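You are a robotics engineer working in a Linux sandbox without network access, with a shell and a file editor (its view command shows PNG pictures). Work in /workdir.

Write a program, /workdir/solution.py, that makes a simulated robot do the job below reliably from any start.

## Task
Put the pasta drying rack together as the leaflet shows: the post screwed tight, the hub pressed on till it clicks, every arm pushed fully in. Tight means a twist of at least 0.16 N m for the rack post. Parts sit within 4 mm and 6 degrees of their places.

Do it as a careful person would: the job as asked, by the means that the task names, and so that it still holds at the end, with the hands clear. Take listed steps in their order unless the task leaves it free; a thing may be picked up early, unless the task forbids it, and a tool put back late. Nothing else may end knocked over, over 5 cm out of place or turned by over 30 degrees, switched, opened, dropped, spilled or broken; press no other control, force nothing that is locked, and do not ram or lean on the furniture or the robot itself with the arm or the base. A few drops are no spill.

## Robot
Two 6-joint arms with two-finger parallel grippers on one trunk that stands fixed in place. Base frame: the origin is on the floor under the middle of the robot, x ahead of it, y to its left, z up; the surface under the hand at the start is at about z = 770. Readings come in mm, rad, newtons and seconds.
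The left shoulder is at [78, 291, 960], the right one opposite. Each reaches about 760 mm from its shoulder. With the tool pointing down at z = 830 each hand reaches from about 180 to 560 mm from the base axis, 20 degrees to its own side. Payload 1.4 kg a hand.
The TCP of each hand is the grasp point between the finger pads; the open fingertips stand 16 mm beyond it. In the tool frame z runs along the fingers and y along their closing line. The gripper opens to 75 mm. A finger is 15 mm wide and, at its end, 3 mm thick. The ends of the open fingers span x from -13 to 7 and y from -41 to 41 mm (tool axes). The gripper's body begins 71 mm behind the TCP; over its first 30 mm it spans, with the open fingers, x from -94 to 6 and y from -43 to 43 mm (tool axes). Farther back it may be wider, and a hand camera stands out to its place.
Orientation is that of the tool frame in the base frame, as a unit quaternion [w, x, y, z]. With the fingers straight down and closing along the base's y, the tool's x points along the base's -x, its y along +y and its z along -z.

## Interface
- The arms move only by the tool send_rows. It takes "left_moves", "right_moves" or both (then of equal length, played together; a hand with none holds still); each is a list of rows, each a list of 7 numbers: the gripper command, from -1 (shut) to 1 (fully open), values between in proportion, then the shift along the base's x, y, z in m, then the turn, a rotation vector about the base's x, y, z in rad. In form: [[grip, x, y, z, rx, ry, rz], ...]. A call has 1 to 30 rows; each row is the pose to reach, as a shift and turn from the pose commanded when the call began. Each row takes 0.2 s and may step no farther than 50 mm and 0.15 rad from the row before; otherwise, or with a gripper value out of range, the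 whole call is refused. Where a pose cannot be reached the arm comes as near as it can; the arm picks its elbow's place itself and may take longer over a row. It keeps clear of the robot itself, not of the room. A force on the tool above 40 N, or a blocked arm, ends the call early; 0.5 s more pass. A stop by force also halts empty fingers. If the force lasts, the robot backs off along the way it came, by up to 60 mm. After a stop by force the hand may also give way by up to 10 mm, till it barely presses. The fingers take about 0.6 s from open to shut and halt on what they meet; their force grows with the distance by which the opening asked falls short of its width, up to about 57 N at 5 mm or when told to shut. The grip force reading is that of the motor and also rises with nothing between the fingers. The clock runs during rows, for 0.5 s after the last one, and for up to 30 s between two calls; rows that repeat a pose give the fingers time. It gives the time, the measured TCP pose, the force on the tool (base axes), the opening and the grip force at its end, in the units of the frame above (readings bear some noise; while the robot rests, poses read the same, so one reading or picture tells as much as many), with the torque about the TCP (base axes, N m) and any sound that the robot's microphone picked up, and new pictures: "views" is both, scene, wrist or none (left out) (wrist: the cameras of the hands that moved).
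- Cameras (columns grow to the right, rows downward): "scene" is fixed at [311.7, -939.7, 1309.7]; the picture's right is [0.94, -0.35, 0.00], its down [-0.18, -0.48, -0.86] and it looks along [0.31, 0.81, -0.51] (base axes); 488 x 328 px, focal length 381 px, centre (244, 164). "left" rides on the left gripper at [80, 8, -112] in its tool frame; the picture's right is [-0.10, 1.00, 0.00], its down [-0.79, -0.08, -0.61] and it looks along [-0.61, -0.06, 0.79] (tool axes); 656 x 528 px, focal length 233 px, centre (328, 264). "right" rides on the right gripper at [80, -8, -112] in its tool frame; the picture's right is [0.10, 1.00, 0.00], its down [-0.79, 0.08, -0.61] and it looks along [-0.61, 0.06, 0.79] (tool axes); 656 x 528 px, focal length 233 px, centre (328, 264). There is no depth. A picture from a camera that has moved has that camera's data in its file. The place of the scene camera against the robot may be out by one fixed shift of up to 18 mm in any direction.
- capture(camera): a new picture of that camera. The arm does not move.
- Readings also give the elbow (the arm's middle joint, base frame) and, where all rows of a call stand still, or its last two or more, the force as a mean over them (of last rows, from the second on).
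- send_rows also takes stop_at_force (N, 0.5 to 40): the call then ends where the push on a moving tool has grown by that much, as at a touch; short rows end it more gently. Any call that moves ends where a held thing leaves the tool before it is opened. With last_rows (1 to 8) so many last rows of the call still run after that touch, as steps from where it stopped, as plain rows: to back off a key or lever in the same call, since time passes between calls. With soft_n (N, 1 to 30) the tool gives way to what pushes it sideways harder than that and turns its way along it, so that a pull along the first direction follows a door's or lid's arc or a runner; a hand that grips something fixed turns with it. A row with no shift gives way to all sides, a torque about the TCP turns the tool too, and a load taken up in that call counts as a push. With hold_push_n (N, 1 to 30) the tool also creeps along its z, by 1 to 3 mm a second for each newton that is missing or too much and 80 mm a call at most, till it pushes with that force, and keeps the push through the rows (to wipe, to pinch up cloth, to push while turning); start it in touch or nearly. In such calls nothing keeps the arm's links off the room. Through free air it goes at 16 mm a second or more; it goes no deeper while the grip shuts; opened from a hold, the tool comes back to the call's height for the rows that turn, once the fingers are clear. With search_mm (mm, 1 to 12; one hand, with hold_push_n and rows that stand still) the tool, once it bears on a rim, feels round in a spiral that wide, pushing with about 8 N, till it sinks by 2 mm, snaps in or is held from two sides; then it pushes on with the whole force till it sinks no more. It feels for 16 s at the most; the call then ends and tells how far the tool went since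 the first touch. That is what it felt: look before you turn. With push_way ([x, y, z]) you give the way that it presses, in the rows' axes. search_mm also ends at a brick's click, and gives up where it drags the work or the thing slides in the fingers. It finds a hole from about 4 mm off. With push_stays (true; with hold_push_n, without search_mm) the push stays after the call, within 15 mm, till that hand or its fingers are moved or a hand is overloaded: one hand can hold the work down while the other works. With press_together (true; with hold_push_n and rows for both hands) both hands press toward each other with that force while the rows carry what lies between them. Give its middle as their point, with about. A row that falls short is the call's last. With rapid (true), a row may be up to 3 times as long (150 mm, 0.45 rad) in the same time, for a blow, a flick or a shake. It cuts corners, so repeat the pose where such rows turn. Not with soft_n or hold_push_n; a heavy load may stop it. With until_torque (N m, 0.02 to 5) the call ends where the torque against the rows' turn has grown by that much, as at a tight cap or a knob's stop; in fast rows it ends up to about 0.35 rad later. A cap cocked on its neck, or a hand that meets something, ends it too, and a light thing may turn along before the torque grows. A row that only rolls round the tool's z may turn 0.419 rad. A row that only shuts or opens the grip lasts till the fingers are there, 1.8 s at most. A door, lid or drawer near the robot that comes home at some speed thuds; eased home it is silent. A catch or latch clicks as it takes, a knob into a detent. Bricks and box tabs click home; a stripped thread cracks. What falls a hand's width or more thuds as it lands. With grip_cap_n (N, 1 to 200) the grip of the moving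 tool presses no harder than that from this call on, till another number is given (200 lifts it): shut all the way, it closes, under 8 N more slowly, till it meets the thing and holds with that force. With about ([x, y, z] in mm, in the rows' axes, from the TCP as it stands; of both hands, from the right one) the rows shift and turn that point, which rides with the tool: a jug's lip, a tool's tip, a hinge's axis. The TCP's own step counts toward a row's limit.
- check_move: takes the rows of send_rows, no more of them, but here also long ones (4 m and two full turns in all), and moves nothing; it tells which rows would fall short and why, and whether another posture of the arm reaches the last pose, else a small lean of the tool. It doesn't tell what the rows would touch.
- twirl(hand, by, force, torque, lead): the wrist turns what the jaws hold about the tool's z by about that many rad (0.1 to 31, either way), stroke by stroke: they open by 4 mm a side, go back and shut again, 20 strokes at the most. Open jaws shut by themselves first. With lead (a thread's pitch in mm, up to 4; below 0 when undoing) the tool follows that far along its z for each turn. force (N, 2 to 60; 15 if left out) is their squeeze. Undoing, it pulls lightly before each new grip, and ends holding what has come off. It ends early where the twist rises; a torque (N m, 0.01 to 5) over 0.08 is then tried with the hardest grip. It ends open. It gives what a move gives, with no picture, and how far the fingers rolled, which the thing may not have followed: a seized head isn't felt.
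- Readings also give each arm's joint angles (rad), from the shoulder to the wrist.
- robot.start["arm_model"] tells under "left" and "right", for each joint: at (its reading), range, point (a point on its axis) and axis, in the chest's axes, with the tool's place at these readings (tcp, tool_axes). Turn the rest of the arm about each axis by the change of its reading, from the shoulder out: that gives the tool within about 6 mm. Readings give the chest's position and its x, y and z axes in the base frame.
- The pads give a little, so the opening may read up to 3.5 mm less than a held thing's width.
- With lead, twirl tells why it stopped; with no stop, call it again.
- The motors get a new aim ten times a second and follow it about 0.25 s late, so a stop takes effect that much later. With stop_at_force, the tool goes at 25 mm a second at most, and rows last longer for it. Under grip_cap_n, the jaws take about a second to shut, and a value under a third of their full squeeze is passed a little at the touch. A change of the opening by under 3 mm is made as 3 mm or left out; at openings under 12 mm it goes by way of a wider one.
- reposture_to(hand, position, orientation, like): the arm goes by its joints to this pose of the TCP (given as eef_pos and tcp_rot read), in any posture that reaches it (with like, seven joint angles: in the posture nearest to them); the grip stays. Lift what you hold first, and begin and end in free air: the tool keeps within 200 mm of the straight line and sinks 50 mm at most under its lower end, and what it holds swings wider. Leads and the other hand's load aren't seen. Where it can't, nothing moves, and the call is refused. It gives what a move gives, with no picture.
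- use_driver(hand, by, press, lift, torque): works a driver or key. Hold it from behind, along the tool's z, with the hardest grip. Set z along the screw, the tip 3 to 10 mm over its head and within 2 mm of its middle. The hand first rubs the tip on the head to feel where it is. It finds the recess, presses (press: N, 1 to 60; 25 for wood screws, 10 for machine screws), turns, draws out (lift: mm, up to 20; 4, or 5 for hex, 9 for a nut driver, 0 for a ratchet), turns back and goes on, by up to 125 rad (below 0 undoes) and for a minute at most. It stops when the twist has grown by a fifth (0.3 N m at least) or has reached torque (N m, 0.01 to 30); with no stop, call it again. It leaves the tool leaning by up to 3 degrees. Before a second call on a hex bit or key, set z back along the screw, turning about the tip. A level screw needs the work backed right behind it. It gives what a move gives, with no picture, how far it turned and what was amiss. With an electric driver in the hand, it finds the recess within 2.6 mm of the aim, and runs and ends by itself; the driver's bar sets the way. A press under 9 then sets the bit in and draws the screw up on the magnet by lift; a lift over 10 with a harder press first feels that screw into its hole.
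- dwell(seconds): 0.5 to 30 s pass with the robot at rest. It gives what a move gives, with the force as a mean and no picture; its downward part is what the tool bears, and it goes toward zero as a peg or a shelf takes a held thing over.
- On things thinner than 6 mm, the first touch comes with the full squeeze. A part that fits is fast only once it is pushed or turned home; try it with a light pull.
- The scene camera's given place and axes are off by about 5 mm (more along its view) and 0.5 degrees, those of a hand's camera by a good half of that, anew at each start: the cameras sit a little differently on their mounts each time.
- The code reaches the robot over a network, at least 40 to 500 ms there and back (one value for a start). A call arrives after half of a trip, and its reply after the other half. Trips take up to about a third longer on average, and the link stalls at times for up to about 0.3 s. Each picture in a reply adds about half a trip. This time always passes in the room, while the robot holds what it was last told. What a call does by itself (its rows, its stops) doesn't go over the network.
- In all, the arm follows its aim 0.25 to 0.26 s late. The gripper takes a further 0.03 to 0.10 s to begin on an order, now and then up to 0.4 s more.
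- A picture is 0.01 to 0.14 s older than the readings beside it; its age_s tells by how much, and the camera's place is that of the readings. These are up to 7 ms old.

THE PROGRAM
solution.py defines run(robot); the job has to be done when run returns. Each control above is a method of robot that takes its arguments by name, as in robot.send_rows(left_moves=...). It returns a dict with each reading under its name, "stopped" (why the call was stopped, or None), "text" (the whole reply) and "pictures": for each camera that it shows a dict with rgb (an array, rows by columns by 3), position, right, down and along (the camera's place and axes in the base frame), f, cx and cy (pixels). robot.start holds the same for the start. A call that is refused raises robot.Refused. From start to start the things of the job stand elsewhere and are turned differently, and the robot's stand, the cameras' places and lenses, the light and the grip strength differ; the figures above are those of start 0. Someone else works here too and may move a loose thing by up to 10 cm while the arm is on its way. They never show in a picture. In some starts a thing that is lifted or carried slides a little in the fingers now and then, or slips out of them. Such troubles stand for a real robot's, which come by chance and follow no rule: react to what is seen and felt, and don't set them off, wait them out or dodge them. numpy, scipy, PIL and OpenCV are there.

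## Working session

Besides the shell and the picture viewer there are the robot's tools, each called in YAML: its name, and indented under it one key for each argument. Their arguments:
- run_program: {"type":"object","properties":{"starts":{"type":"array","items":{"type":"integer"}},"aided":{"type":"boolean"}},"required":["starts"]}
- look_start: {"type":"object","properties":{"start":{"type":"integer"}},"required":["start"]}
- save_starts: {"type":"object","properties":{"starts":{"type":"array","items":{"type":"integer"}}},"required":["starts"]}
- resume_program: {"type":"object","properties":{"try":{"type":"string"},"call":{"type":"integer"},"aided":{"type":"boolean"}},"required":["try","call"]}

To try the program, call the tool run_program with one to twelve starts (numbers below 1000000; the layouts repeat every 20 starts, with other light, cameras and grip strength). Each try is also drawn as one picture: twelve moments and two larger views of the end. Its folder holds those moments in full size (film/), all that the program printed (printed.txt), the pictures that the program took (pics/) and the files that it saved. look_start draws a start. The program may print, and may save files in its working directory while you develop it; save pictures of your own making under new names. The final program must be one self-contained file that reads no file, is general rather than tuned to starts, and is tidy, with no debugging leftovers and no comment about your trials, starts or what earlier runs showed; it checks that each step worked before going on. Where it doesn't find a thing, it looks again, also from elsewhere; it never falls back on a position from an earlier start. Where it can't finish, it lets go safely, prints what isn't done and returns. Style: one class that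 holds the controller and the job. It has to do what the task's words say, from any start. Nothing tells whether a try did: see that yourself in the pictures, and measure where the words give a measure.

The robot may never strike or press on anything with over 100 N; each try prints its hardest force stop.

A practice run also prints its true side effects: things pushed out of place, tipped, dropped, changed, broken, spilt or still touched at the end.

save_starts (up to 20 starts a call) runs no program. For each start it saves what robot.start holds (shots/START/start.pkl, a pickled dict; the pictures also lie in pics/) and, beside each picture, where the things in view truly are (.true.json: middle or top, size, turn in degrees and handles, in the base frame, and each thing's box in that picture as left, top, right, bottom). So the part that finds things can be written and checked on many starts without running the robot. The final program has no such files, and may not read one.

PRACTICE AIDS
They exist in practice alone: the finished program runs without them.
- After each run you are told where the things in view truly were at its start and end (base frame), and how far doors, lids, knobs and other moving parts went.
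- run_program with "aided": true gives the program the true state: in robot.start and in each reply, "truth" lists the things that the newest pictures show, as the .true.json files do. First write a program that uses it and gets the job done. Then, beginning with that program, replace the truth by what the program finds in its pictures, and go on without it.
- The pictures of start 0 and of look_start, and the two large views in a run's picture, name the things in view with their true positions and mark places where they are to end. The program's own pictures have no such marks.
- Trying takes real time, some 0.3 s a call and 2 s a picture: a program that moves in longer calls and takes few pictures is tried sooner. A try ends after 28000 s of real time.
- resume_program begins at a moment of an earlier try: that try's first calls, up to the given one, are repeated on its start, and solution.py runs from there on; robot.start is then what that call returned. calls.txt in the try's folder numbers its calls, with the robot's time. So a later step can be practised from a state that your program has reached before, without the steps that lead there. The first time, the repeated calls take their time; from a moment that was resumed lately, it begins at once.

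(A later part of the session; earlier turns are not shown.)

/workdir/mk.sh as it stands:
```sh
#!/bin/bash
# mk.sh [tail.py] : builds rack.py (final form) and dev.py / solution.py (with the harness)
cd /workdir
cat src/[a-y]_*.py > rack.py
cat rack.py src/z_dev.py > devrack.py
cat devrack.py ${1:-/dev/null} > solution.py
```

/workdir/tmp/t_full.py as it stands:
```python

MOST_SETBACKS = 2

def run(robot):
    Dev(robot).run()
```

```bash
cd /workdir; cat src/a_geo.py src/b_shapes.py src/d_arm.py src/h_run.py
```

```text
"""Puts the pasta drying rack together: the post, the hub, then the arms as two crosses.

Lengths are in mm and angles in rad. A pose is a 4 x 4 matrix, a step is a shift followed by a rotation vector.
"""
from itertools import combinations, product
from types import SimpleNamespace as Record

import cv2
import numpy as np
from scipy.sparse.csgraph import shortest_path
from scipy.spatial import ConvexHull
from scipy.spatial.distance import cdist
from scipy.spatial.transform import Rotation

X, Y, Z = np.eye(3)
ZERO = np.zeros(3)
DEG = np.pi / 180


# ---------------------------------------------------------------- geometry

def length(vector):
    return float(np.linalg.norm(vector))


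def unit(vectors):
    return vectors / np.linalg.norm(vectors, axis=-1, keepdims=True)


def turn(vector):
    return cv2.Rodrigues(np.asarray(vector, float))[0]


def turn_of(matrix):
    return Rotation.from_matrix(matrix).as_rotvec()


def frame(place=ZERO, axes=np.eye(3)):
    pose = np.eye(4)
    pose[:3, :3], pose[:3, 3] = axes, place
    return pose


def inverse(pose):
    return frame(-pose[:3, :3].T @ pose[:3, 3], pose[:3, :3].T)


def carry(pose, points):
    return np.asarray(points, float) @ pose[:3, :3].T + pose[:3, 3]


def shifted(pose, shift):
    return frame(pose[:3, 3] + shift, pose[:3, :3])


def nudged(pose, step):
    """The pose shifted by step[:3] and turned by step[3:] about its own origin, in the outer axes."""
    return frame(pose[:3, 3] + step[:3], turn(step[3:]) @ pose[:3, :3])


def varied(pose, step, pivot):
    """The pose shifted by step[:3] and turned by step[3:] about the pivot, in its own axes."""
    axes = turn(step[3:])
    return pose @ frame(pivot + step[:3] - axes @ pivot, axes)


def step_between(start, end):
    return np.r_[end[:3, 3] - start[:3, 3], turn_of(end[:3, :3] @ start[:3, :3].T)]


def doubt(x=0.0, y=0.0, z=0.0, about_x=0.0, about_y=0.0, about_z=0.0):
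    """How far a pose may be out along and about its own axes, given in mm and degrees."""
    return np.array([x, y, z, about_x * DEG, about_y * DEG, about_z * DEG])


def heading(angle):
    return np.array([np.cos(angle), np.sin(angle), 0.0])


def bearing(vector):
    return np.arctan2(vector[1], vector[0])


def level_distance(a, b):
    return length(a[:2] - b[:2])


def wrap(angle, period=2 * np.pi):
    return (angle + period / 2) % period - period / 2


def rod_frame(place, yaw):
    """A frame with its z level along the yaw and its x downward."""
    return frame(place, np.column_stack([-Z, np.cross(Z, heading(yaw)), heading(yaw)]))


def tool_frame(place, yaw, pitch):
    """The tool heading along the yaw and pitched below the level, with its camera underneath."""
    return frame(place, turn(Z * yaw) @ turn(Y * (pitch + np.pi / 2)))


def yaw_of(tool):
    return bearing(np.cross(tool[:3, 1], Z))


def pose_from(position, quaternion):
    return frame(position, Rotation.from_quat(np.roll(quaternion, -1)).as_matrix())


def turn_onto(start, end):
    """The least turn that takes one direction to another."""
    axis = np.cross(start, end)
    return turn(axis * np.arctan2(length(axis), start @ end) / max(length(axis), 1e-9))


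def axes_from(*axes):
    return Rotation.from_matrix(np.column_stack(axes)).as_matrix()


# ---------------------------------------------------------------- shapes

def ring(radius, height, count=16, phase=0.0):
    angle = phase + 2 * np.pi * np.arange(count) / count
    return np.column_stack([radius * np.cos(angle), radius * np.sin(angle), np.full(count, float(height))])


def box(x, y, z):
    return np.array([[a, b, c] for a in x for b in y for c in z], float)


def solid(points):
    """The points' convex hull: its faces as rows (normal, offset), and a ball around it."""
    middle = points.mean(axis=0)
    return Record(faces=np.unique(ConvexHull(points).equations.round(6), axis=0), middle=middle,
                  radius=np.linalg.norm(points - middle, axis=1).max() + 2)


def line_edge(start, end, spacing=3.0):
    """Rows (point, step to the next point) along a straight edge."""
    count = max(2, int(length(end - start) / spacing))
    share = (np.arange(count)[:, None] + 0.5) / count
    return np.hstack([start + share * (end - start), np.tile((end - start) / count, (count, 1))])


def round_edge(radius, height, pose=np.eye(4), spacing=3.0):
    count = max(16, int(2 * np.pi * radius / spacing))
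    points = ring(radius, height, count)
    return np.hstack([carry(pose, points), np.cross(Z * 2 * np.pi / count, points) @ pose[:3, :3].T])


def turned_shape(*pieces):
    """A shape turned about its z axis. Each convex piece is a list of (radius, z) from its bottom up."""
    rims = []
    for piece in pieces:
        slopes = np.vstack([[1, 0], np.diff(piece, axis=0), [-1, 0]])
        rims += [Record(radius=radius, z=z, slopes=slopes[k:k + 2], edge=round_edge(radius, z, spacing=min(3.0, radius / 3)))
                 for k, (radius, z) in enumerate(piece)]
    return Record(rims=rims, edges=[], solids=[solid(np.vstack([ring(r, z, 32) for r, z in piece])) for piece in pieces])


def hub_shape(knob, flat, bottom, top, hole):
    shape = turned_shape(knob)
    low, high = (ring(flat / np.cos(np.pi / 8), z, 8, np.pi / 8) for z in (bottom, top))
    shape.solids.append(solid(np.vstack([low, high])))
    for k in range(8):
        shape.edges += [line_edge(low[k - 1], low[k]), line_edge(high[k - 1], high[k]), line_edge(low[k], high[k]),
                        round_edge(hole, flat, rod_frame(Z * (bottom + top) / 2, k * np.pi / 4), 2.0)]
    return shape


def finger_outline(*lines):
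    return Record(rims=[], solids=[], edges=[line_edge(np.multiply(a, [1, side, 1]), np.multiply(b, [1, side, 1]), 1.5)
                                             for line in lines for a, b in zip(line, line[1:]) for side in (-1, 1)])


def gripper_shape(gap):
    """The fingers and the body of a gripper, in the tool frame."""
    tip = [[7, 0, 16], [-9, 0, 14], [7, 2, 16], [-9, 2, 14]]
    knee = [[8, 0, -16], [-28, 0, -16], [8, 6, -16], [-28, 4, -16]]
    root = [[10, 0, -55], [-56, 0, -55], [10, 20, -55], [-56, 10, -55], [8, 0, -72], [8, 23, -72], [-94, 0, -72], [-94, 23, -72]]
    fingers = [(np.array(points, float) + Y * gap / 2) * [1, side, 1] for points in (tip + knee, knee + root) for side in (-1, 1)]
    barrel = np.vstack([ring(33, z, 12) for z in (-90, -200)]) - X * 44
    return Record(solids=[solid(points) for points in fingers + [box((-94, 8), (-45, 45), (-60, -100)), barrel]])


def edges_seen_from(shape, eye):
    """The shape's fixed edges, and its outline as seen from the eye."""
    edges = list(shape.edges)
    away = np.hypot(eye[0], eye[1])
    for rim in shape.rims:
        outward = rim.edge[:, :2] @ eye[:2] / rim.radius - rim.radius
        below, above = (outward * dz - (eye[2] - rim.z) * dr > 0 for dr, dz in rim.slopes)
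        edges.append(rim.edge[below != above])
        widening, rise = rim.slopes[1]
        if widening == 0 and away > rim.radius * 1.05:
            for side in (-1, 1):
                start = rim.radius * heading(bearing(eye) + side * np.arccos(rim.radius / away)) + Z * rim.z
                edges.append(line_edge(start, start + Z * rise, min(3.0, rise / 12)))
    return np.vstack(edges)


def beads(radius, points):
    """Balls as rows (x, y, z, radius). They stand in for a body where only its clearance matters."""
    return np.column_stack([points, np.full(len(points), float(radius))])


def rod_beads(radius, top):
    return beads(radius, np.linspace(radius, top - radius, 15)[:, None] * Z)


def hand_beads(gap):
    """The fingers, the gripper's body, the wrist and the camera on its strut."""
    finger = np.array([[-1, 1, 9, 7], [-3, 2, -5, 9], [-18, 2, -15, 9], [-2, 4, -22, 9], [-10, 8, -42, 17], [-38, 5, -45, 15]])
    return np.vstack([(finger + [0, gap / 2, 0, 0]) * [1, side, 1, 1] for side in (-1, 1)]
                     + [beads(24, box((-72, -43, -14), (-24, 0, 24), [-80])), beads(36, box([-44], [0], (-120, -160, -200))),
                        beads(50, [[-35, 0, -240]]), beads(22, box([80], (-8, 8), [-120])), beads(12, box((20, 48), [0], [-124]))])


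def carry_beads(pose, balls):
    return np.column_stack([carry(pose, balls[:, :3]), balls[:, 3]])


def gaps_between(balls, others):
    return cdist(balls[:, :3], others[:, :3]) - balls[:, 3:] - others[:, 3]


OPEN_FINGERS = finger_outline([[6.8, 38.9, 14.5], [8.1, 43.5, -16.0], [9.9, 57.6, -54.4]],
                              [[5.0, 37.5, 14.4], [-7.9, 37.4, 13.0], [-40.0, 37.7, -33.8]])

# The parts. Each has its z along its axis and its origin at the end that goes onto or into another part.
ARM_LENGTH, ARM_RADIUS, ARM_DEPTH = 155.0, 6.0, 20.7
POST_RADIUS, POST_SHOULDER, POST_TOP = 14.0, 199.8, 214.0
FOOT_RADIUS, FOOT_HEIGHT, POST_SEAT, STUD_TOP, THREAD_START = 85.0, 19.0, 19.5, 34.0, 10.0
HUB_FLAT, HOLE_HEIGHT, KNOB_RADIUS, KNOB_GRIP = 40.0, 13.65, 13.2, 47.0

# A seat is the mouth of a joint, in the part that offers it, with its z outward and the depth of the finished joint.
STUD = Record(name="stud", mouth=frame(Z * STUD_TOP), depth=STUD_TOP - POST_SEAT)
TENON = Record(name="tenon", mouth=frame(Z * POST_TOP), depth=POST_TOP - POST_SHOULDER)
HOLES = [Record(name=f"hole {k + 1}", cross=k % 2, depth=ARM_DEPTH,
                mouth=rod_frame(HUB_FLAT * heading(k * np.pi / 4) + Z * HOLE_HEIGHT, k * np.pi / 4)) for k in range(8)]

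# From above, a part shows at about its height over the board as a patch of its stuff, with half sizes between inner
# and outer, and is tried there at each of its yaws. Loose and slip tell how it may shift on the board and in the fingers.
KINDS = {
    "foot": Record(shape=turned_shape([(84, 1), (FOOT_RADIUS, 2.2), (FOOT_RADIUS, 15.4), (81.7, FOOT_HEIGHT)],
                                      [(3.3, 17), (3.3, 33), (2.3, STUD_TOP)]),
                   beads=beads(10, np.vstack([ring(75, 9, 32), ring(40, 9), Z * 24])), middle=Z * 10, lies=False,
                   stuff="marble", height=12.0, inner=(54, 54), outer=(102, 102), yaws=[0], loose=doubt(6, 6)),
    "post": Record(shape=turned_shape([(13, 0), (POST_RADIUS, 1), (POST_RADIUS, 198.5), (12.8, POST_SHOULDER)],
                                      [(8, 198), (8, 213), (7, POST_TOP)]),
                   beads=rod_beads(POST_RADIUS, POST_TOP), middle=Z * 104, lies=True,
                   stuff="wood", height=19.0, inner=(90, 9), outer=(126, 30), yaws=[0, 180], loose=doubt(2, 6, 6, 3, 1),
                   slip=doubt(2, 1, 4, 1.5, 4), width=27.0, opening=60.0, weight=0.9),
    "hub": Record(shape=hub_shape([(KNOB_RADIUS, 24), (KNOB_RADIUS, 50), (11, 53.7)], 40.1, 0.6, 26.7, 6.6),
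                  beads=beads(14, np.vstack([ring(29, 13.5, 8), Z * 40])), middle=Z * 20, lies=False,
                  stuff="wood", height=16.0, inner=(27, 27), outer=(60, 60), yaws=[0, 15, 30], loose=doubt(6, 6, 0.5, 0, 0, 6),
                  slip=doubt(2, 2, 2, 4, 4, 4), width=26.4, opening=60.0, weight=1.1),
    "arm": Record(shape=turned_shape([(4.3, 0), (ARM_RADIUS, 1.8), (ARM_RADIUS, 153.2), (4.3, ARM_LENGTH)]),
                  beads=rod_beads(ARM_RADIUS, ARM_LENGTH), middle=Z * ARM_LENGTH / 2, lies=True,
                  stuff="wood", height=11.0, inner=(69, 3), outer=(90, 15), yaws=[0], loose=doubt(2, 4, 6, 3, 1),
                  slip=doubt(2, 1, 4, 1.5, 4), width=11.0, opening=38.0, weight=0.1),
}


# ---------------------------------------------------------------- the arms' joints

JOINTS = [0, 1, 3, 4, 5, 6]
STIFFNESS = np.array([80.0, 80.0, 80.0, 11.0, 11.0, 11.0])        # N m per rad
DEAD_BAND = np.array([0.45, 1.4, 0.9, 1.0, 0.85, 0.75]) * DEG     # how far a sliding joint trails its aim
STRAIGHTEST = 0.44                                                # the elbow's limit, short of the stretched arm


def make_chain(model, chest):
    chain = Record(at=np.array(model["at"])[JOINTS], points=carry(chest, model["point"])[JOINTS],
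                   axes=unit(np.array(model["axis"])[JOINTS]) @ chest[:3, :3].T,
                   tool=chest @ frame(model["tcp"], axes_from(*model["tool_axes"])))
    chain.low, chain.high = (np.array(model["range"])[JOINTS] + [0.03, -0.03]).T
    chain.low[2] = STRAIGHTEST
    return chain


def links(chain, joints):
    """The tool's pose, and a point and the axis of each joint."""
    moved, points, axes = np.eye(4), [], []
    for point, axis, angle in zip(chain.points, chain.axes, joints - chain.at):
        points.append(moved[:3, :3] @ point + moved[:3, 3])
        axes.append(moved[:3, :3] @ axis)
        swing = turn(axis * angle)
        moved = moved @ frame(point - swing @ point, swing)
    return moved @ chain.tool, np.array(points), np.array(axes)


def forward(chain, joints):
    return links(chain, joints)[0]


def jacobian(chain, joints, point=ZERO):
    """How a point of the tool shifts and the tool turns with each joint."""
    tool, points, axes = links(chain, joints)
    return np.vstack([np.cross(axes, carry(tool, point) - points).T, axes.T])


def solve(chain, pose, seed, low, high):
    """The joints within the limits that come nearest to the pose, and by how many mm they miss it."""
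    joints, weight = np.clip(seed, low, high), np.array([1, 1, 1, 200, 200, 200.0])
    for _ in range(40):
        miss = step_between(forward(chain, joints), pose) * weight
        slopes = jacobian(chain, joints) * weight[:, None]
        pull = slopes.T @ miss
        slopes[:, ((joints <= low) & (pull < 0)) | ((joints >= high) & (pull > 0))] = 0
        step = np.linalg.solve(slopes.T @ slopes + 50 * np.eye(6), slopes.T @ miss)
        joints = np.clip(joints + step * min(1.0, 0.3 / max(np.abs(step).max(), 1e-9)), low, high)
        if np.abs(step).max() < 3e-4:
            break
    return joints, length(miss)


def poses_between(start, end, pace):
    step = step_between(start, end)
    count = int(max(length(step[:3]), 270 * length(step[3:])) / pace) + 1
    return [nudged(start, step * share) for share in np.arange(1, count + 1) / count]




def run(robot):
    RackBuilder(robot).run()
```

```bash
cd /workdir; cat src/c_vis.py
```

```text
# ---------------------------------------------------------------- pictures

def make_view(picture):
    rgb = picture["rgb"].astype(np.float32)
    return Record(tones=cv2.GaussianBlur(rgb, (0, 0), 0.6) / 128, size=np.array(rgb.shape[1::-1]), f=picture["f"],
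                  centre=np.array([picture["cx"], picture["cy"]]) - 0.5,
                  pose=frame(picture["position"], axes_from(picture["right"], picture["down"], picture["along"])))


def project(points, f, centre):
    """Pixels of points given in a camera's frame."""
    return centre + f * points[..., :2] / np.maximum(points[..., 2:], 1.0)


def in_picture(view, points):
    pixels = project(points, view.f, view.centre)
    return (points[..., 2] > 15) & np.all((pixels > 3) & (pixels < view.size - 4), axis=-1)


def sample(image, pixels):
    return cv2.remap(image, pixels.astype(np.float32), None, cv2.INTER_CUBIC, borderMode=cv2.BORDER_REPLICATE)


def hidden(points, shape, pose, grown):
    """Which points the shape hides, all in the camera's frame; it is grown by so many mm for each point."""
    back = inverse(pose)
    eye, rays = back[:3, 3], points @ back[:3, :3].T
    found = np.zeros(len(points), bool)
    for piece in shape.solids:
        share = np.clip(rays @ (piece.middle - eye) / np.sum(rays ** 2, axis=1), 0, 1)
        near = np.flatnonzero(np.linalg.norm(eye + share[:, None] * rays - piece.middle, axis=1) < piece.radius)
        rate = rays[near] @ piece.faces[:, :3].T
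        cut = (grown[near, None] - piece.faces[:, :3] @ eye - piece.faces[:, 3]) / np.where(np.abs(rate) < 1e-9, 1e-9, rate)
        found[near] |= np.where(rate < 0, cut, 0).max(axis=1, initial=0) < np.where(rate >= 0, cut, 1).min(axis=1, initial=1)
    return found


def find_edges(view, pixels, normals, width):
    """The offset along each normal to the clearest edge nearby, and how strong that edge is."""
    offsets = np.arange(-width - 1.5, width + 1.6, 0.5)
    along = normals[:, ::-1] * [1, -1]
    spots = pixels[:, None] + offsets[:, None] * normals[:, None]
    profile = sum(sample(view.tones, spots + k * along[:, None]) for k in (-1.2, 0, 1.2)) / 3
    slope = profile[:, 2:] - profile[:, :-2]
    grey = slope.mean(axis=2)
    strength = np.sqrt(grey ** 2 + 9 * np.sum((slope - grey[..., None]) ** 2, axis=2))
    before, middle, after = strength[:, :-2], strength[:, 1:-1], strength[:, 2:]
    offsets = offsets[2:-2]
    score = np.where((middle >= before) & (middle > after), middle * np.exp(-(offsets / width) ** 2), 0.0)
    best, rows = score.argmax(axis=1), np.arange(len(pixels))
    before, middle, after = before[rows, best], middle[rows, best], after[rows, best]
    fine = 0.25 * (after - before) / np.maximum(2 * middle - before - after, 1e-6)
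    return offsets[best] + np.clip(fine, -0.5, 0.5), np.where(score[rows, best] > 0, middle, 0.0)


def mark_edges(view, shapes, poses, count, width):
    """Pairs the visible edge points of the first count shapes with the nearest edges in the picture."""
    edges = [edges_seen_from(shape, inverse(pose)[:3, 3]) for shape, pose in zip(shapes[:count], poses)]
    body = np.repeat(np.arange(count), [len(part) for part in edges])
    edges = np.vstack(edges)
    points, steps = np.einsum("nij,nkj->kni", poses[body, :3, :3], edges.reshape(-1, 2, 3))
    points = points + poses[body, :3, 3]
    pixels = project(points, view.f, view.centre)
    along = project(points + steps, view.f, view.centre) - pixels
    spacing = np.linalg.norm(along, axis=1)
    keep = np.flatnonzero(in_picture(view, points) & (spacing > 0.3))
    for index, (shape, pose) in enumerate(zip(shapes, poses)):
        keep = keep[~hidden(points[keep], shape, pose, np.where(body[keep] == index, -0.25, 1.0))]
    normals = along[keep, ::-1] * [-1, 1] / spacing[keep, None]
    offset, strength = find_edges(view, pixels[keep], normals, width) if len(keep) else (np.zeros(0), np.zeros(0))
    return (body[keep], edges[keep], pixels[keep] + offset[:, None] * normals, normals,
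            np.clip((strength - 0.02) / 0.08, 0, 1), np.minimum(spacing[keep] / 3, 1))


def settle(misses, x, spread, worth, scales, tolerance):
    """One robust least-squares step: an x that makes the misses small and is itself small beside its spread.

    Misses that are large beside the scales, which are taken in turn, count for little. Returns x and what is still missed.
    """
    miss = misses(x)
    slopes = np.column_stack([(misses(x + 1e-3 * step) - miss) / 1e-3 for step in np.diag(spread)])
    move = np.zeros(len(x))
    for scale in scales:
        weight = worth / (1 + ((miss + slopes @ move) / scale) ** 2) ** 2 / (tolerance + 0.75 * scale) ** 2
        move = -np.linalg.solve(slopes.T @ (slopes * weight[:, None]) + np.eye(len(x)), slopes.T @ (weight * miss) + x / spread)
    return x + move * spread, miss + slopes @ move


def fit(views, shapes, count, place, spread, widths, start=None):
    """Fits a scene to the edges in its pictures, searching ever narrower bands of the given widths in pixels.

    place(x) gives the poses of all shapes in each camera's frame, and x is expected to be zero within the spread.
    The first count shapes are measured; the others only hide them. For each measured shape the result tells how
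    many of its edge points were in view (shown) and how many of them lie on an edge of the picture (matched), and
    the same for its ends: the edges that run across its axis.
    """
    x = np.zeros(len(spread)) if start is None else start
    for width in widths:
        marks = [mark_edges(view, own, poses, count, width) for view, own, poses in zip(views, shapes, place(x))]
        shot = np.repeat(np.arange(len(views)), [len(mark[0]) for mark in marks])
        body, edges, found, normals, clear, worth = (np.concatenate(column) for column in zip(*marks))
        f, centre = np.array([[view.f] for view in views])[shot], np.array([view.centre for view in views])[shot]

        def misses(guess):
            poses = place(guess)[shot, body]
            seen = np.einsum("nij,nj->ni", poses[:, :3, :3], edges[:, :3]) + poses[:, :3, 3]
            return np.sum((project(seen, f, centre) - found) * normals, axis=1)

        x, miss = settle(misses, x, spread, worth * clear, np.geomspace(width, max(0.4, width / 5), 6), 0.7)
    agree, across = (np.abs(miss) < 1.0) & (clear > 0.3), np.abs(edges[:, 5]) < 0.5 * np.linalg.norm(edges[:, 3:], axis=1)
    shown, matched, ends_shown, ends_matched = (np.bincount(body, worth * among, count) for among in (1, agree, across, across & agree))
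    return Record(x=x, shown=shown, matched=matched, ends_shown=ends_shown, ends_matched=ends_matched)


def share_found(result, members):
    """How much of the outline of each group of shapes a fit has found; a short outline counts for less."""
    return members @ result.matched / (members @ result.shown + 8)


def find_landmarks(view, gripper, tool):
    """Rays to the distinct spots of the picture that are not on the gripper, and a description of each."""
    grey = cv2.createCLAHE(3.0, (6, 6)).apply(np.clip(view.tones.mean(axis=2) * 128, 0, 255).astype(np.uint8))
    spots, descriptions = cv2.SIFT_create(2500, contrastThreshold=0.02).detectAndCompute(grey, None)
    rays = unit(np.column_stack([(cv2.KeyPoint_convert(spots) - view.centre) / view.f, np.ones(len(spots))]))
    free = ~hidden(400 * rays, gripper, tool, np.full(len(rays), 4.0))
    return Record(rays=rays[free], descriptions=descriptions[free])


def shared_rays(first, second):
    """The rays to the landmarks that two pictures have in common."""
    pairs = cv2.BFMatcher().knnMatch(first.descriptions, second.descriptions, k=2)
    clear = [best for best, runner_up in pairs if best.distance < 0.8 * runner_up.distance]
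    return first.rays[[match.queryIdx for match in clear]], second.rays[[match.trainIdx for match in clear]]


def ray_misses(first, second, rays):
    """By how many degrees each pair of rays from two cameras fails to meet."""
    line, a, b = unit(second[:3, 3] - first[:3, 3]), rays[0] @ first[:3, :3].T, rays[1] @ second[:3, :3].T
    return np.cross(a, b) @ line / np.sqrt(2.001 - (a @ line) ** 2 - (b @ line) ** 2) / DEG


# The work area seen from above, as a grid of cells.
CELL = 3.0
PLAN = np.stack(np.meshgrid(np.arange(240, 820, CELL), np.arange(-700, 700, CELL), [0.0], indexing="ij"), axis=-1)[:, :, 0]


def plan_of(view, camera, tool, gripper, height):
    """Which cells the picture shows steeply enough, and how far each looks like the board, like wood and like marble."""
    back = inverse(camera)
    points = carry(back, PLAN + Z * height)
    known = in_picture(view, points) & (np.linalg.norm(points, axis=2) < 1.9 * (camera[2, 3] - height))
    known[known] = ~hidden(points[known], gripper, back @ tool, np.full(known.sum(), 2.0))
    r, g, b = cv2.split(np.log(np.maximum(sample(view.tones, project(points, view.f, view.centre)), 0) + 0.1))
    red, yellow = r - g, r - b
    not_blue = known & (yellow > -0.2)
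    if not_blue.sum() < 500:
        return None
    board = not_blue & (red < np.percentile(red[not_blue], 8) + 0.06)
    red, yellow, blue = (layer - np.median(layer[board]) for layer in (red, yellow, b))
    marble = np.clip(red / 0.04 - 0.6, 0, 1) * np.clip((0.17 - yellow) / 0.06, 0, 1) * np.clip(blue / 0.1, 0, 1)
    return {"known": known, "board": board, "wood": np.clip(yellow / 0.12 - 0.5, 0, 1), "marble": marble}


def board_area(plans):
    """The cells within the outline of the largest stretch of board."""
    votes = sum(plan["board"] - 0.3 * plan["known"] for plan in plans if plan)
    cells = cv2.morphologyEx((votes > 0).astype(np.uint8), cv2.MORPH_OPEN, np.ones((5, 5), np.uint8))
    outline = max(cv2.findContours(cells, cv2.RETR_EXTERNAL, cv2.CHAIN_APPROX_SIMPLE)[0], key=cv2.contourArea)
    return cv2.fillConvexPoly(np.zeros_like(cells), cv2.convexHull(outline), 1)


def cells_of(points):
    """The column and the row of the plan under each point."""
    return (points[..., 1::-1] - PLAN[0, 0, 1::-1]) / CELL


def find_patches(plan, kind):
    """Places and yaws at which a patch of the kind's stuff and size stands out, the clearest first."""
    known = plan["known"]
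    rows, columns = np.nonzero(known)
    layers = np.dstack([plan[kind.stuff] * known, known]).astype(np.float32)
    middle = np.array([columns.max() + columns.min(), rows.max() + rows.min()]) / 2
    size = int(np.hypot(np.ptp(rows), np.ptp(columns))) + 1
    (long, wide), (end, side) = (np.round(np.array(sizes) / CELL).astype(int) for sizes in (kind.inner, kind.outer))
    best, yaws = np.zeros(known.shape, np.float32), np.zeros(known.shape)
    for yaw in np.arange(0, 180, 3) * DEG if long > wide else np.arange(0, 90, 30) * DEG:
        axes = np.array([[np.cos(yaw), -np.sin(yaw)], [np.sin(yaw), np.cos(yaw)]])
        warp = np.column_stack([axes, size / 2 - axes @ middle])
        turned = cv2.warpAffine(layers, warp, (size, size))

        def mean(across, along, unseen):
            total, weight = cv2.split(cv2.blur(turned, (2 * across + 1, 2 * along + 1)))
            return total + (1 - weight) * unseen

        sides, ends = mean(1, long, 0.5), mean(wide, 1, 0.5)
        around = np.maximum(np.roll(sides, side, 1), np.roll(sides, -side, 1)) + (np.roll(ends, end, 0) + np.roll(ends, -end, 0)) / 2
        score = cv2.GaussianBlur(mean(wide, long, 0.3) - 0.6 * around, (0, 0), 0.2 * (side - wide), sigmaY=0.3 * (end - long))
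        score = cv2.warpAffine(score, warp, known.shape[::-1], flags=cv2.INTER_LINEAR | cv2.WARP_INVERSE_MAP)
        yaws[score > best] = yaw
        best = np.maximum(best, score)
    peaks = (best > 0.4) & (best == cv2.dilate(best, np.ones((4 * wide + 11,) * 2, np.uint8)))
    return sorted(zip(best[peaks], PLAN[peaks], yaws[peaks]), key=lambda peak: -peak[0])
```

```bash
cd /workdir; ./mk.sh tmp/t_full.py; timeout 500 python3 mock.py 2>&1 | grep -v "^  \[" | tail -20; nproc; free -g
```

```text
== survey call 0 t 0.0 rack None
level 779.0 offsets [array([0, 0, 0, 0, 0, 0]), array([0, 0, 0, 0, 0, 0])]
f:638,-140,789 p:549,-327,800 h:510,32,799 a:520,-526,793 a:520,-481,793 a:520,-436,793 a:520,-391,793 a:520,109,793 a:520,154,793 a:520,199,793 a:520,244,793
== stand_post call 2 t 1.5 rack [638 -140 779]
== screw_post call 24 t 50.4 rack [638 -140 779]
== seat_hub call 101 t 247.7 rack [628.36 -142.67 779]
== place_rack call 145 t 347.9 rack [489 -148 779]
== fit_arm call 164 t 395.4 rack [489 -52 779]
== fit_arm call 200 t 461.4 rack [489 -52 779]
== fit_arm call 240 t 534.2 rack [489 -52 779]
== fit_arm call 280 t 607.0 rack [489 -52 779]
== fit_arm call 320 t 679.8 rack [489 -52 779]
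== fit_arm call 360 t 753.8 rack [489 -52 779]
== fit_arm call 402 t 831.1 rack [489 -52 779]
== fit_arm call 444 t 908.6 rack [489 -52 779]
== inspect call 486 t 986.1 rack [489 -52 779]
The rack is put together.
sim 1003.3000000000023 pics 139 calls 494 cpu 14.569276809692383
2
               total        used        free      shared  buff/cache   available
Mem:               3           0           3           0           0           3
Swap:              0           0           0
```

run_program:
  starts: [1,3,17,22]

```text
start 1: the program ran to its end; ended at 202 s after 71 calls; force stops 0; side effects: none; picture: runs/032_start1/film.png
truly, at the start (base frame, mm): rack arm middle [520.0, 109.0, 793.0], turned -90.0 degrees; rack arm middle [520.0, -391.0, 793.0], turned -90.0 degrees; rack arm middle [520.0, 154.0, 793.0], turned -90.0 degrees; rack arm middle [520.0, -436.0, 793.0], turned -90.0 degrees; rack arm middle [520.0, 199.0, 793.0], turned -90.0 degrees; rack arm middle [520.0, -481.0, 793.0], turned -90.0 degrees; rack arm middle [520.0, 244.0, 793.0], turned -90.0 degrees; rack arm middle [520.0, -526.0, 793.0], turned -90.0 degrees; rack post middle [553.0, -327.0, 801.0], turned -90.0 degrees; rack hub middle [510.0, 32.0, 806.0], turned -90.0 degrees; tea towel middle [514.0, 450.0, 771.0], its own corners [[719.0, 292.0, 771.0], [721.0, 593.0, 771.0], [318.0, 602.0, 771.0], [316.0, 300.0, 771.0]], 100% lying open
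truly, at the end (base frame, mm): rack arm middle [520.0, 109.0, 793.0], turned -90.0 degrees; rack arm middle [520.0, -391.0, 793.0], turned -90.0 degrees; rack arm middle [520.0, 154.0, 793.0], turned -90.0 degrees; rack arm middle [520.0, -436.0, 793.0], turned -90.0 degrees; rack arm middle [520.0, 199.0, 793.0], turned -90.0 degrees; rack arm middle [520.0, -481.0, 793.0], turned -90.0 degrees; rack arm middle [520.0, 244.0, 793.0], turned -90.0 degrees; rack arm middle [520.0, -526.0, 793.0], turned -90.0 degrees; rack post middle [631.0, -145.0, 911.0], turned 45.0 degrees; rack hub middle [510.0, 32.0, 806.0], turned -90.0 degrees; tea towel middle [514.0, 450.0, 771.0], its own corners [[719.0, 292.0, 771.0], [721.0, 593.0, 771.0], [318.0, 602.0, 771.0], [316.0, 300.0, 771.0]], 100% lying open; green work board middle [570.0, -140.0, 783.0], turned -90.0 degrees; pasta rack foot middle [631.0, -145.0, 796.0], turned -94.0 degrees
== survey call 0 t 0.0 rack None
level 779.7 offsets [array([-0.26, 0.16, 0.03, 2.01, -1.13, -0.79]), array([0.09, 0.04, 0.02, -1.09, 1.04, 2.59])]
f:640,-139,790 p:550,-326,802 h:511,33,799 a:521,200,793 a:521,155,793 a:521,245,792 a:521,110,793 a:521,-435,794 a:521,-390,794 a:524,-531,786 a:523,-484,788
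== stand_post call 16 t 37.6 rack [639.59 -139.35 779.68]
  [19] look r x1  post:0.92 e28/31 [-0.3 0.3 -0.7 -0.2 0.1 0] slack [0.1] 
  [20] land r [-0.1 -0.2 -0.2]
  [21] look r x1  post:0.94 e13/13 [0 0.1 0.1 0 0 0] slack [0.1] 
  [22] land r [0.1 -0.3 0.9]
  [25] look r x1  post:0.88 e13/13 [0.1 0.1 -0.3 -0.1 0.1 0] slack [0.0] 
  [28] look lr x1  post:0.90 e21/22 [1.1 0.2 0.1 0 -0.1 0] AT [0.3 0.8 25.2] tilt [0.6 0] foot:0.91 e130/130 [-1.2 0.2 0 0 0 0] slack [0.4, 0.1] 
  [29] land r [0.4 -1.7 -1.6]
  [30] land r [-0.8 0.3 0.1]
  [31] look lr x1  post:0.91 e23/23 [0.2 0.1 0 0 0 0] AT [-0.1 -0.1 5.7] tilt [-0.1 -0.4] foot:0.85 e152/168 [0.1 0 0 0 0 0] slack [0.4, 0.2] 
  [32] land r [-0.1 0.4 -0.6]
  [34] push 1:3.2 2:4.3
  [36] push 3:4.9 5:11.0
  [38] look lr x1  post:0.90 e20/20 [0.2 0 -0.1 -0.1 -0.4 0] AT [0.8 -2.4 -10.1] tilt [0.1 0.2] foot:0.83 e189/214 [-0.2 -0.2 0 0 0 0] slack [0.4, 0.3] 
== screw_post call 39 t 104.9 rack [638.33 -139.36 779.68]
  [43] look r x1  foot:0.93 e94/97 [0.6 -1.1 0 0 0 0] slack [0.3] 
  [46] stroke r 80->-44 got -44 twist 0.60 shift [-10 -2] moved [-3 -9] at [636 -150]
  [50] look l x5  foot:0.96 e122/124 [-5.6 -4.9 0 0 0 0] post:0.92 e10/10 [0 0 0.7 0 0 0] AT [0 0 -9.7] tilt [0 0] slack [0.4] 
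    ['screw_post:1324'] call 50
Setback: the post is not yet down on the foot.
== screw_post call 54 t 153.2 rack [634.9 -142.39 779.68]
  [57] look r x1  foot:0.95 e111/114 [0.7 0.3 0 0 0 0] slack [0.5] 
  [60] look r x1  foot:0.92 e102/108 [0.7 0.5 0 0 0 0] slack [0.6] 
  [63] stroke r 80->-45 got -43 twist 0.94 shift [-10 -1] moved [-5 1] at [630 -143]
  [67] look l x1  foot:0.95 e115/117 [-1 -1.8 0 0 0 0] post:0.91 e9/9 [0 0 -0.1 0 0 0] AT [0 0 -10.2] tilt [0 0] slack [0.4] 
    ['screw_post:1324'] call 67
Setback: the post is not yet down on the foot.
Not fitted: post, hub, arm 1, arm 2, arm 3, arm 4, arm 5, arm 6, arm 7, arm 8.

start 3: the program ran to its end; ended at 1243 s after 563 calls; force stops 0; side effects: none; picture: runs/032_start3/film.png
truly, at the start (base frame, mm): rack arm middle [520.0, 109.0, 793.0], turned -90.0 degrees; rack arm middle [520.0, -391.0, 793.0], turned -90.0 degrees; rack arm middle [520.0, 154.0, 793.0], turned -90.0 degrees; rack arm middle [520.0, -436.0, 793.0], turned -90.0 degrees; rack arm middle [520.0, 199.0, 793.0], turned -90.0 degrees; rack arm middle [520.0, -481.0, 793.0], turned -90.0 degrees; rack arm middle [520.0, 244.0, 793.0], turned -90.0 degrees; rack arm middle [520.0, -526.0, 793.0], turned -90.0 degrees; rack post middle [553.0, -327.0, 801.0], turned -90.0 degrees; rack hub middle [510.0, 32.0, 806.0], turned -90.0 degrees; tea towel middle [514.0, 450.0, 771.0], its own corners [[719.0, 292.0, 771.0], [721.0, 593.0, 771.0], [318.0, 602.0, 771.0], [316.0, 300.0, 771.0]], 100% lying open
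truly, at the end (base frame, mm): rack arm middle [464.0, -149.0, 1010.0], turned -7.0 degrees; rack arm middle [535.0, -131.0, 1010.0], turned 38.0 degrees; rack arm middle [573.0, -68.0, 1010.0], turned 82.0 degrees; rack arm middle [555.0, 4.0, 1010.0], turned 128.0 degrees; rack arm middle [492.0, 41.0, 1010.0], turned 172.0 degrees; rack arm middle [421.0, 23.0, 1010.0], turned -142.0 degrees; rack arm middle [383.0, -39.0, 1010.0], turned -98.0 degrees; rack arm middle [401.0, -111.0, 1010.0], turned -52.0 degrees; rack post middle [478.0, -54.0, 907.0], turned -120.0 degrees; rack hub middle [478.0, -54.0, 1027.0], turned 126.0 degrees; tea towel middle [514.0, 450.0, 771.0], its own corners [[719.0, 292.0, 771.0], [721.0, 593.0, 771.0], [318.0, 602.0, 771.0], [316.0, 300.0, 771.0]], 100% lying open; green work board middle [570.0, -139.0, 783.0], turned -90.0 degrees; pasta rack foot middle [478.0, -54.0, 796.0], turned -144.0 degrees
1/11 [-0.3 -0.6 -0.8 0.1 0.1 0] slack [0.0] 
  [497] look lr x1  arm 6:0.88 e16/18 [0.2 0 0.3 0 -0.3 0] AT [5.7 3.2 28.7] tilt [-1.2 -0.9] foot:0.86 e99/107 [-2.2 0.9 0 0 0 0.2] slack [0.7, 0.3] 
  [498] land r [-0.2 -0.4 -5.9]
  [499] land r [1.1 -0.5 0.3]
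  [500] look lr x1  arm 6:0.89 e14/16 [0 0 -0.1 0 0 0] AT [-0.7 1.4 4.6] tilt [0.2 -0.2] foot:0.86 e114/122 [0 0 0 0 0 0] slack [0.7, 0.4] 
  [501] land r [-1.7 0.5 -0.7]
  [503] push 3:2.2 6:5.4
  [507] push 10:15.0 10:21.8 10:22.3 11:22.7
  [511] look lr x1  arm 6:0.89 e15/17 [3.5 0.5 0 0.1 1.8 0] AT [-0.7 -0.7 -20.7] tilt [2.5 0.1] foot:0.87 e91/104 [-0.1 0.6 0 0 0 0.2] slack [0.8, 0.4] 
== fit_arm call 511 t 1134.6 rack [475.29 -50.43 781.14]
  [515] look l x1  foot:0.79 e0/6 [-0.6 -2.1 0 0 0 -0.1] slack [0.5] 
  [518] stroke l -11->-65 got -67 twist -0.24 shift [9 5] moved [7 -2] at [485 -53]
  [519] look l x1  foot:0.87 e0/4 [0.3 0 0 0 0 1.4] slack [0.7] 
  [522] look l x1  foot:0.84 e0/0 [-2.1 2.4 0 0 0 0.9] slack [0.6] 
  [523] land l [2.2 -1.5 6.4]
  [524] land l [-0.3 -1.4 0.9]
  [527] stroke l -14->-55 got -56 twist -0.23 shift [4 6] moved [1 -2] at [483 -55]
  [528] look l x1  foot:0.80 e0/0 [-1.6 0.9 0 0 0 0.2] slack [0.3] 
  [531] look r x1  arm 8:0.89 e14/15 [-0.7 -1.7 2.8 -0.6 0.2 0] slack [0.2] 
  [532] land r [-1 0.4 -0.4]
  [533] look r x1  arm 8:0.88 e15/16 [0 -0.2 0 0.1 0 0] slack [0.1] 
  [534] land r [-0.1 0.4 -1.8]
  [537] look r x1  arm 8:0.81 e12/12 [0.1 -0.3 -0.6 0.3 0.2 0] slack [0.0] 
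  [539] look lr x1  arm 8:0.92 e18/19 [0.2 0.4 0.2 0.2 -0.3 0] AT [7.2 4.6 29] tilt [-1.1 -0.7] foot:0.88 e103/105 [-0.8 -1.1 0 0 0 0] slack [0.3, 0.3] 
  [540] land r [-0.6 -0.3 -6]
  [541] land r [-0.3 0 -0.2]
  [542] look lr x1  arm 8:0.91 e20/20 [0 0 0.3 -0.1 0 0] AT [0.3 -0.4 5.7] tilt [-0.2 0.2] foot:0.88 e119/121 [0.1 0.1 0 0 0 0] slack [0.3, 0.3] 
  [543] land r [-0.8 -1 -1.1]
  [546] push 3:2.7 6:3.3 8.5:8.0
  [550] push 10:14.8 10:21.4 10:22.0 11:22.3
  [554] look lr x1  arm 8:0.91 e18/18 [2.8 0.2 -0.2 -0.3 1.7 0] AT [-0.4 -0.6 -20.5] tilt [2.4 0.8] foot:0.92 e102/103 [-0.1 -0.1 0 0 0 0] slack [0.3, 0.2] 
== inspect call 554 t 1222.3 rack [480.28 -54.72 781.14]
  [559] look lr x1  foot:0.88 e122/122 [-0.6 1 0 0 0 0.1] slack [0.4, 0.3] 
  [560] look lr x46  foot:0.90 e121/121 [0.1 -0.1 0 0 0 -0.2] arm 1:0.88 e4/4 [0.4 -0.2 -0.4 0 0.2 0] AT [-0.5 0 -20.6] tilt [2.6 0.4] arm 2:0.81 e7/7 [-0.4 -0.3 -0.9 0.2 0 0] AT [-1 0.2 -21.5] tilt [2.6 0.1] slack [0.4, 0.2] 
The rack is put together.

start 17: the program ran to its end; ended at 190 s after 76 calls; force stops 0; side effects: none; picture: runs/032_start17/film.png
truly, at the start (base frame, mm): rack arm middle [520.0, 109.0, 793.0], turned -90.0 degrees; rack arm middle [520.0, -391.0, 793.0], turned -90.0 degrees; rack arm middle [520.0, 154.0, 793.0], turned -90.0 degrees; rack arm middle [520.0, -436.0, 793.0], turned -90.0 degrees; rack arm middle [520.0, 199.0, 793.0], turned -90.0 degrees; rack arm middle [520.0, -481.0, 793.0], turned -90.0 degrees; rack arm middle [520.0, 244.0, 793.0], turned -90.0 degrees; rack arm middle [520.0, -526.0, 793.0], turned -90.0 degrees; rack post middle [553.0, -327.0, 801.0], turned -90.0 degrees; rack hub middle [510.0, 32.0, 806.0], turned -90.0 degrees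; tea towel middle [514.0, 450.0, 771.0], its own corners [[719.0, 292.0, 771.0], [721.0, 593.0, 771.0], [318.0, 602.0, 771.0], [316.0, 300.0, 771.0]], 100% lying open
truly, at the end (base frame, mm): rack arm middle [520.0, 109.0, 793.0], turned -90.0 degrees; rack arm middle [520.0, -391.0, 793.0], turned -90.0 degrees; rack arm middle [520.0, 154.0, 793.0], turned -90.0 degrees; rack arm middle [520.0, -436.0, 793.0], turned -90.0 degrees; rack arm middle [520.0, 199.0, 793.0], turned -90.0 degrees; rack arm middle [520.0, -481.0, 793.0], turned -90.0 degrees; rack arm middle [520.0, 244.0, 793.0], turned -90.0 degrees; rack arm middle [520.0, -526.0, 793.0], turned -90.0 degrees; rack post middle [633.0, -141.0, 911.0], turned 66.0 degrees; rack hub middle [510.0, 32.0, 806.0], turned -90.0 degrees; tea towel middle [514.0, 450.0, 771.0], its own corners [[719.0, 292.0, 771.0], [721.0, 593.0, 771.0], [318.0, 602.0, 771.0], [316.0, 300.0, 771.0]], 100% lying open; green work board middle [570.0, -140.0, 783.0], turned -90.0 degrees; pasta rack foot middle [633.0, -141.0, 796.0], turned -90.0 degrees
== survey call 0 t 0.0 rack None
level 780.6 offsets [array([-0.09, 0.1, 0.04, -4.81, 1.16, 7.03]), array([-0.04, -0.06, 0, -3.14, -0.12, 0.08])]
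f:639,-139,791 p:550,-325,802 h:511,33,800 a:521,200,794 a:521,155,794 a:521,246,794 a:521,-389,795 a:521,110,794 a:521,-434,794 a:521,-479,795 a:522,-527,791
== stand_post call 16 t 33.7 rack [639.01 -138.82 780.58]
  [19] look r x1  post:0.90 e26/30 [-0.5 -0.3 3.2 -0.3 0.6 0] slack [0.1] 
  [20] land r [-2 0.3 8.1]
  [21] land r [5 -0.6 1.5]
  [22] land r [-4.1 0.8 -4.9]
  [23] look r x1  post:0.94 e13/13 [0 0 1 0.1 0 0] slack [0.1] 
  [24] land r [3.4 -1.3 4.9]
  [25] land r [-1.4 -0.3 0.6]
  [28] look r x1  post:0.89 e11/11 [0.7 0.8 -1.1 -0.1 -0.3 0] slack [0.0] 
  [31] look lr x1  post:0.92 e19/19 [0.8 -0.1 0.2 0.1 -0.7 0] AT [-0.3 0.5 24.9] tilt [0.1 -0.2] foot:0.88 e112/115 [0.2 -0.5 0 0 0 0] slack [0.3, 0.1] 
  [32] land r [0 -1.1 -2.2]
  [33] land r [-0.4 0.4 -0.4]
  [34] look lr x1  post:0.88 e19/19 [0.1 0 0 0 0.1 0] AT [-1.4 -0.3 5.4] tilt [0.5 0.2] foot:0.76 e138/167 [0.4 0.1 0 0 0 0] slack [0.3, 0.2] 
  [35] land r [-0.2 0.7 1.1]
  [39] push 1:1.8 2:2.8 3:3.1 4:3.8
  [41] push 3:3.5 5:11.1
  [43] look lr x1  post:0.86 e20/20 [0.2 0.1 0 0.1 -1.2 0] AT [0.5 -0.2 -9.7] tilt [-0.6 0.1] foot:0.86 e178/199 [0 0.1 0 0 0 0] slack [0.2, 0.2] 
== screw_post call 44 t 105.3 rack [639.72 -138.74 780.58]
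  [48] look r x1  foot:0.86 e87/102 [0.3 -0.6 0 0 0 0] slack [0.3] 
  [51] stroke r 75->-39 got -38 twist 0.69 shift [-10 -2] moved [-2 -8] at [638 -148]
  [55] look l x1  foot:0.95 e118/119 [-2.1 0.7 0 0 0 0] post:0.88 e10/10 [0 0 0.5 0 0 0] AT [0 0 -9.9] tilt [0 0] slack [0.4] 
    ['screw_post:1324'] call 55
Setback: the post is not yet down on the foot.
== screw_post call 59 t 147.6 rack [638.33 -145.39 780.58]
  [62] look r x1  foot:0.93 e100/108 [-1.7 -1.3 0 0 0 0] slack [0.4] 
  [65] look r x1  foot:0.93 e99/104 [-1 0.2 0 0 0 0] slack [0.5] 
  [68] stroke r 75->-40 got -38 twist 0.79 shift [-8 -5] moved [-5 3] at [632 -140]
  [72] look l x1  foot:0.95 e116/116 [-3.3 1.2 0 0 0 0] post:0.89 e10/10 [0 0 0.2 0 0 0] AT [0 0 -10] tilt [0 0] slack [0.4] 
    ['screw_post:1324'] call 72
Setback: the post is not yet down on the foot.
Not fitted: post, hub, arm 1, arm 2, arm 3, arm 4, arm 5, arm 6, arm 7, arm 8.

start 22: the program ran to its end; ended at 184 s after 74 calls; force stops 0; side effects: none; picture: runs/032_start22/film.png
truly, at the start (base frame, mm): rack arm middle [520.0, 109.0, 793.0], turned -90.0 degrees; rack arm middle [520.0, -391.0, 793.0], turned -90.0 degrees; rack arm middle [520.0, 154.0, 793.0], turned -90.0 degrees; rack arm middle [520.0, -436.0, 793.0], turned -90.0 degrees; rack arm middle [520.0, 199.0, 793.0], turned -90.0 degrees; rack arm middle [520.0, -481.0, 793.0], turned -90.0 degrees; rack arm middle [520.0, 244.0, 793.0], turned -90.0 degrees; rack arm middle [520.0, -526.0, 793.0], turned -90.0 degrees; rack post middle [553.0, -327.0, 801.0], turned -90.0 degrees; rack hub middle [510.0, 32.0, 806.0], turned -90.0 degrees; tea towel middle [514.0, 450.0, 771.0], its own corners [[719.0, 292.0, 771.0], [722.0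, 593.0, 771.0], [319.0, 602.0, 771.0], [316.0, 300.0, 771.0]], 100% lying open
truly, at the end (base frame, mm): rack arm middle [520.0, 109.0, 793.0], turned -90.0 degrees; rack arm middle [520.0, -391.0, 793.0], turned -90.0 degrees; rack arm middle [520.0, 154.0, 793.0], turned -90.0 degrees; rack arm middle [520.0, -436.0, 793.0], turned -90.0 degrees; rack arm middle [520.0, 199.0, 793.0], turned -90.0 degrees; rack arm middle [520.0, -481.0, 793.0], turned -90.0 degrees; rack arm middle [520.0, 244.0, 793.0], turned -90.0 degrees; rack arm middle [520.0, -526.0, 793.0], turned -90.0 degrees; rack post middle [631.0, -150.0, 911.0], turned 46.0 degrees; rack hub middle [510.0, 32.0, 806.0], turned -90.0 degrees; tea towel middle [514.0, 450.0, 771.0], its own corners [[719.0, 292.0, 771.0], [722.0, 593.0, 771.0], [319.0, 602.0, 771.0], [316.0, 300.0, 771.0]], 100% lying open; green work board middle [570.0, -140.0, 783.0], turned -90.0 degrees; pasta rack foot middle [631.0, -150.0, 796.0], turned -97.0 degrees
== survey call 0 t 0.0 rack None
level 779.8 offsets [array([0.04, 0.1, -0.05, 0.26, 0.18, 1.98]), array([0.01, 0.09, -0.05, 1.64, -1.39, 1.54])]
f:639,-141,790 p:550,-327,801 h:511,32,799 a:521,-392,794 a:521,154,793 a:521,109,793 a:521,199,793 a:524,-486,786 a:521,-437,794 a:524,-533,785 a:805,220,800
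== stand_post call 16 t 33.4 rack [639.4 -140.54 779.83]
  [19] look r x1  post:0.94 e14/14 [-0.2 0.9 -0.5 -0.4 0.3 0] slack [0.1] 
  [20] land r [-1.7 -0.4 -2.9]
  [21] look r x1  post:0.94 e11/11 [0 0.3 0.1 0.1 0 0] slack [0.1] 
  [22] land r [0.1 0.3 0.5]
  [25] look r x1  post:0.88 e11/11 [-0.3 0.5 0.8 0 -0.4 0] slack [0.0] 
  [28] look lr x1  post:0.87 e18/19 [0.7 0 0 0 0.3 0] AT [0.5 -3 28] tilt [0.9 0.2] foot:0.88 e117/117 [-0.7 1.1 0 0 0 0] slack [0.2, 0.1] 
  [29] land r [-0.2 -1.1 -1.4]
  [30] land r [-0.2 -0.1 -1.8]
  [31] look lr x1  post:0.89 e20/20 [0.1 0.1 0 0 0.1 0] AT [-0.5 -1.2 3.9] tilt [0.4 0] foot:0.84 e160/175 [-0.1 0 0 0 0 0] slack [0.2, 0.3] 
  [32] land r [-0.3 1.2 0.5]
  [36] push 1:1.8 2:2.3 3:3.0 4:4.5
  [39] push 3:4.1 5:5.5 7:12.9
  [41] look lr x1  post:0.91 e20/20 [0 0 0 0.1 -0.8 0] AT [-0.1 0.1 -9.9] tilt [0.1 0.1] foot:0.93 e182/187 [0 -0.3 0 0 0 0] slack [0.2, 0.3] 
== screw_post call 42 t 96.5 rack [638.56 -139.64 779.83]
  [46] look r x1  foot:0.95 e103/104 [0.5 -0.9 0 0 0 0] slack [0.5] 
  [49] stroke r 80->-45 got -44 twist 0.63 shift [-10 -2] moved [-5 -6] at [634 -147]
  [53] look l x1  foot:0.95 e118/119 [-2.2 0.9 0 0 0 0] post:0.90 e10/10 [0 0 0.6 0 0 0] AT [0 0 -9.8] tilt [0 0] slack [0.3] 
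    ['screw_post:1324'] call 53
Setback: the post is not yet down on the foot.
== screw_post call 57 t 139.9 rack [635.81 -145.42 779.83]
  [60] look r x1  foot:0.96 e103/104 [0.2 -0.2 0 0 0 0] slack [0.4] 
  [63] look r x1  foot:0.91 e97/108 [0 0.1 0 0 0 0] slack [0.5] 
  [66] stroke r 80->-45 got -44 twist 0.71 shift [-10 -3] moved [-7 -1] at [629 -146]
  [70] look l x1  foot:0.96 e116/116 [-4.3 -2.2 0 0 0 0] post:0.93 e9/9 [0 0 0 0 0 0] AT [0 0 -10.2] tilt [0 0] slack [0.3] 
    ['screw_post:1324'] call 70
Setback: the post is not yet down on the foot.
Not fitted: post, hub, arm 1, arm 2, arm 3, arm 4, arm 5, arm 6, arm 7, arm 8.
```

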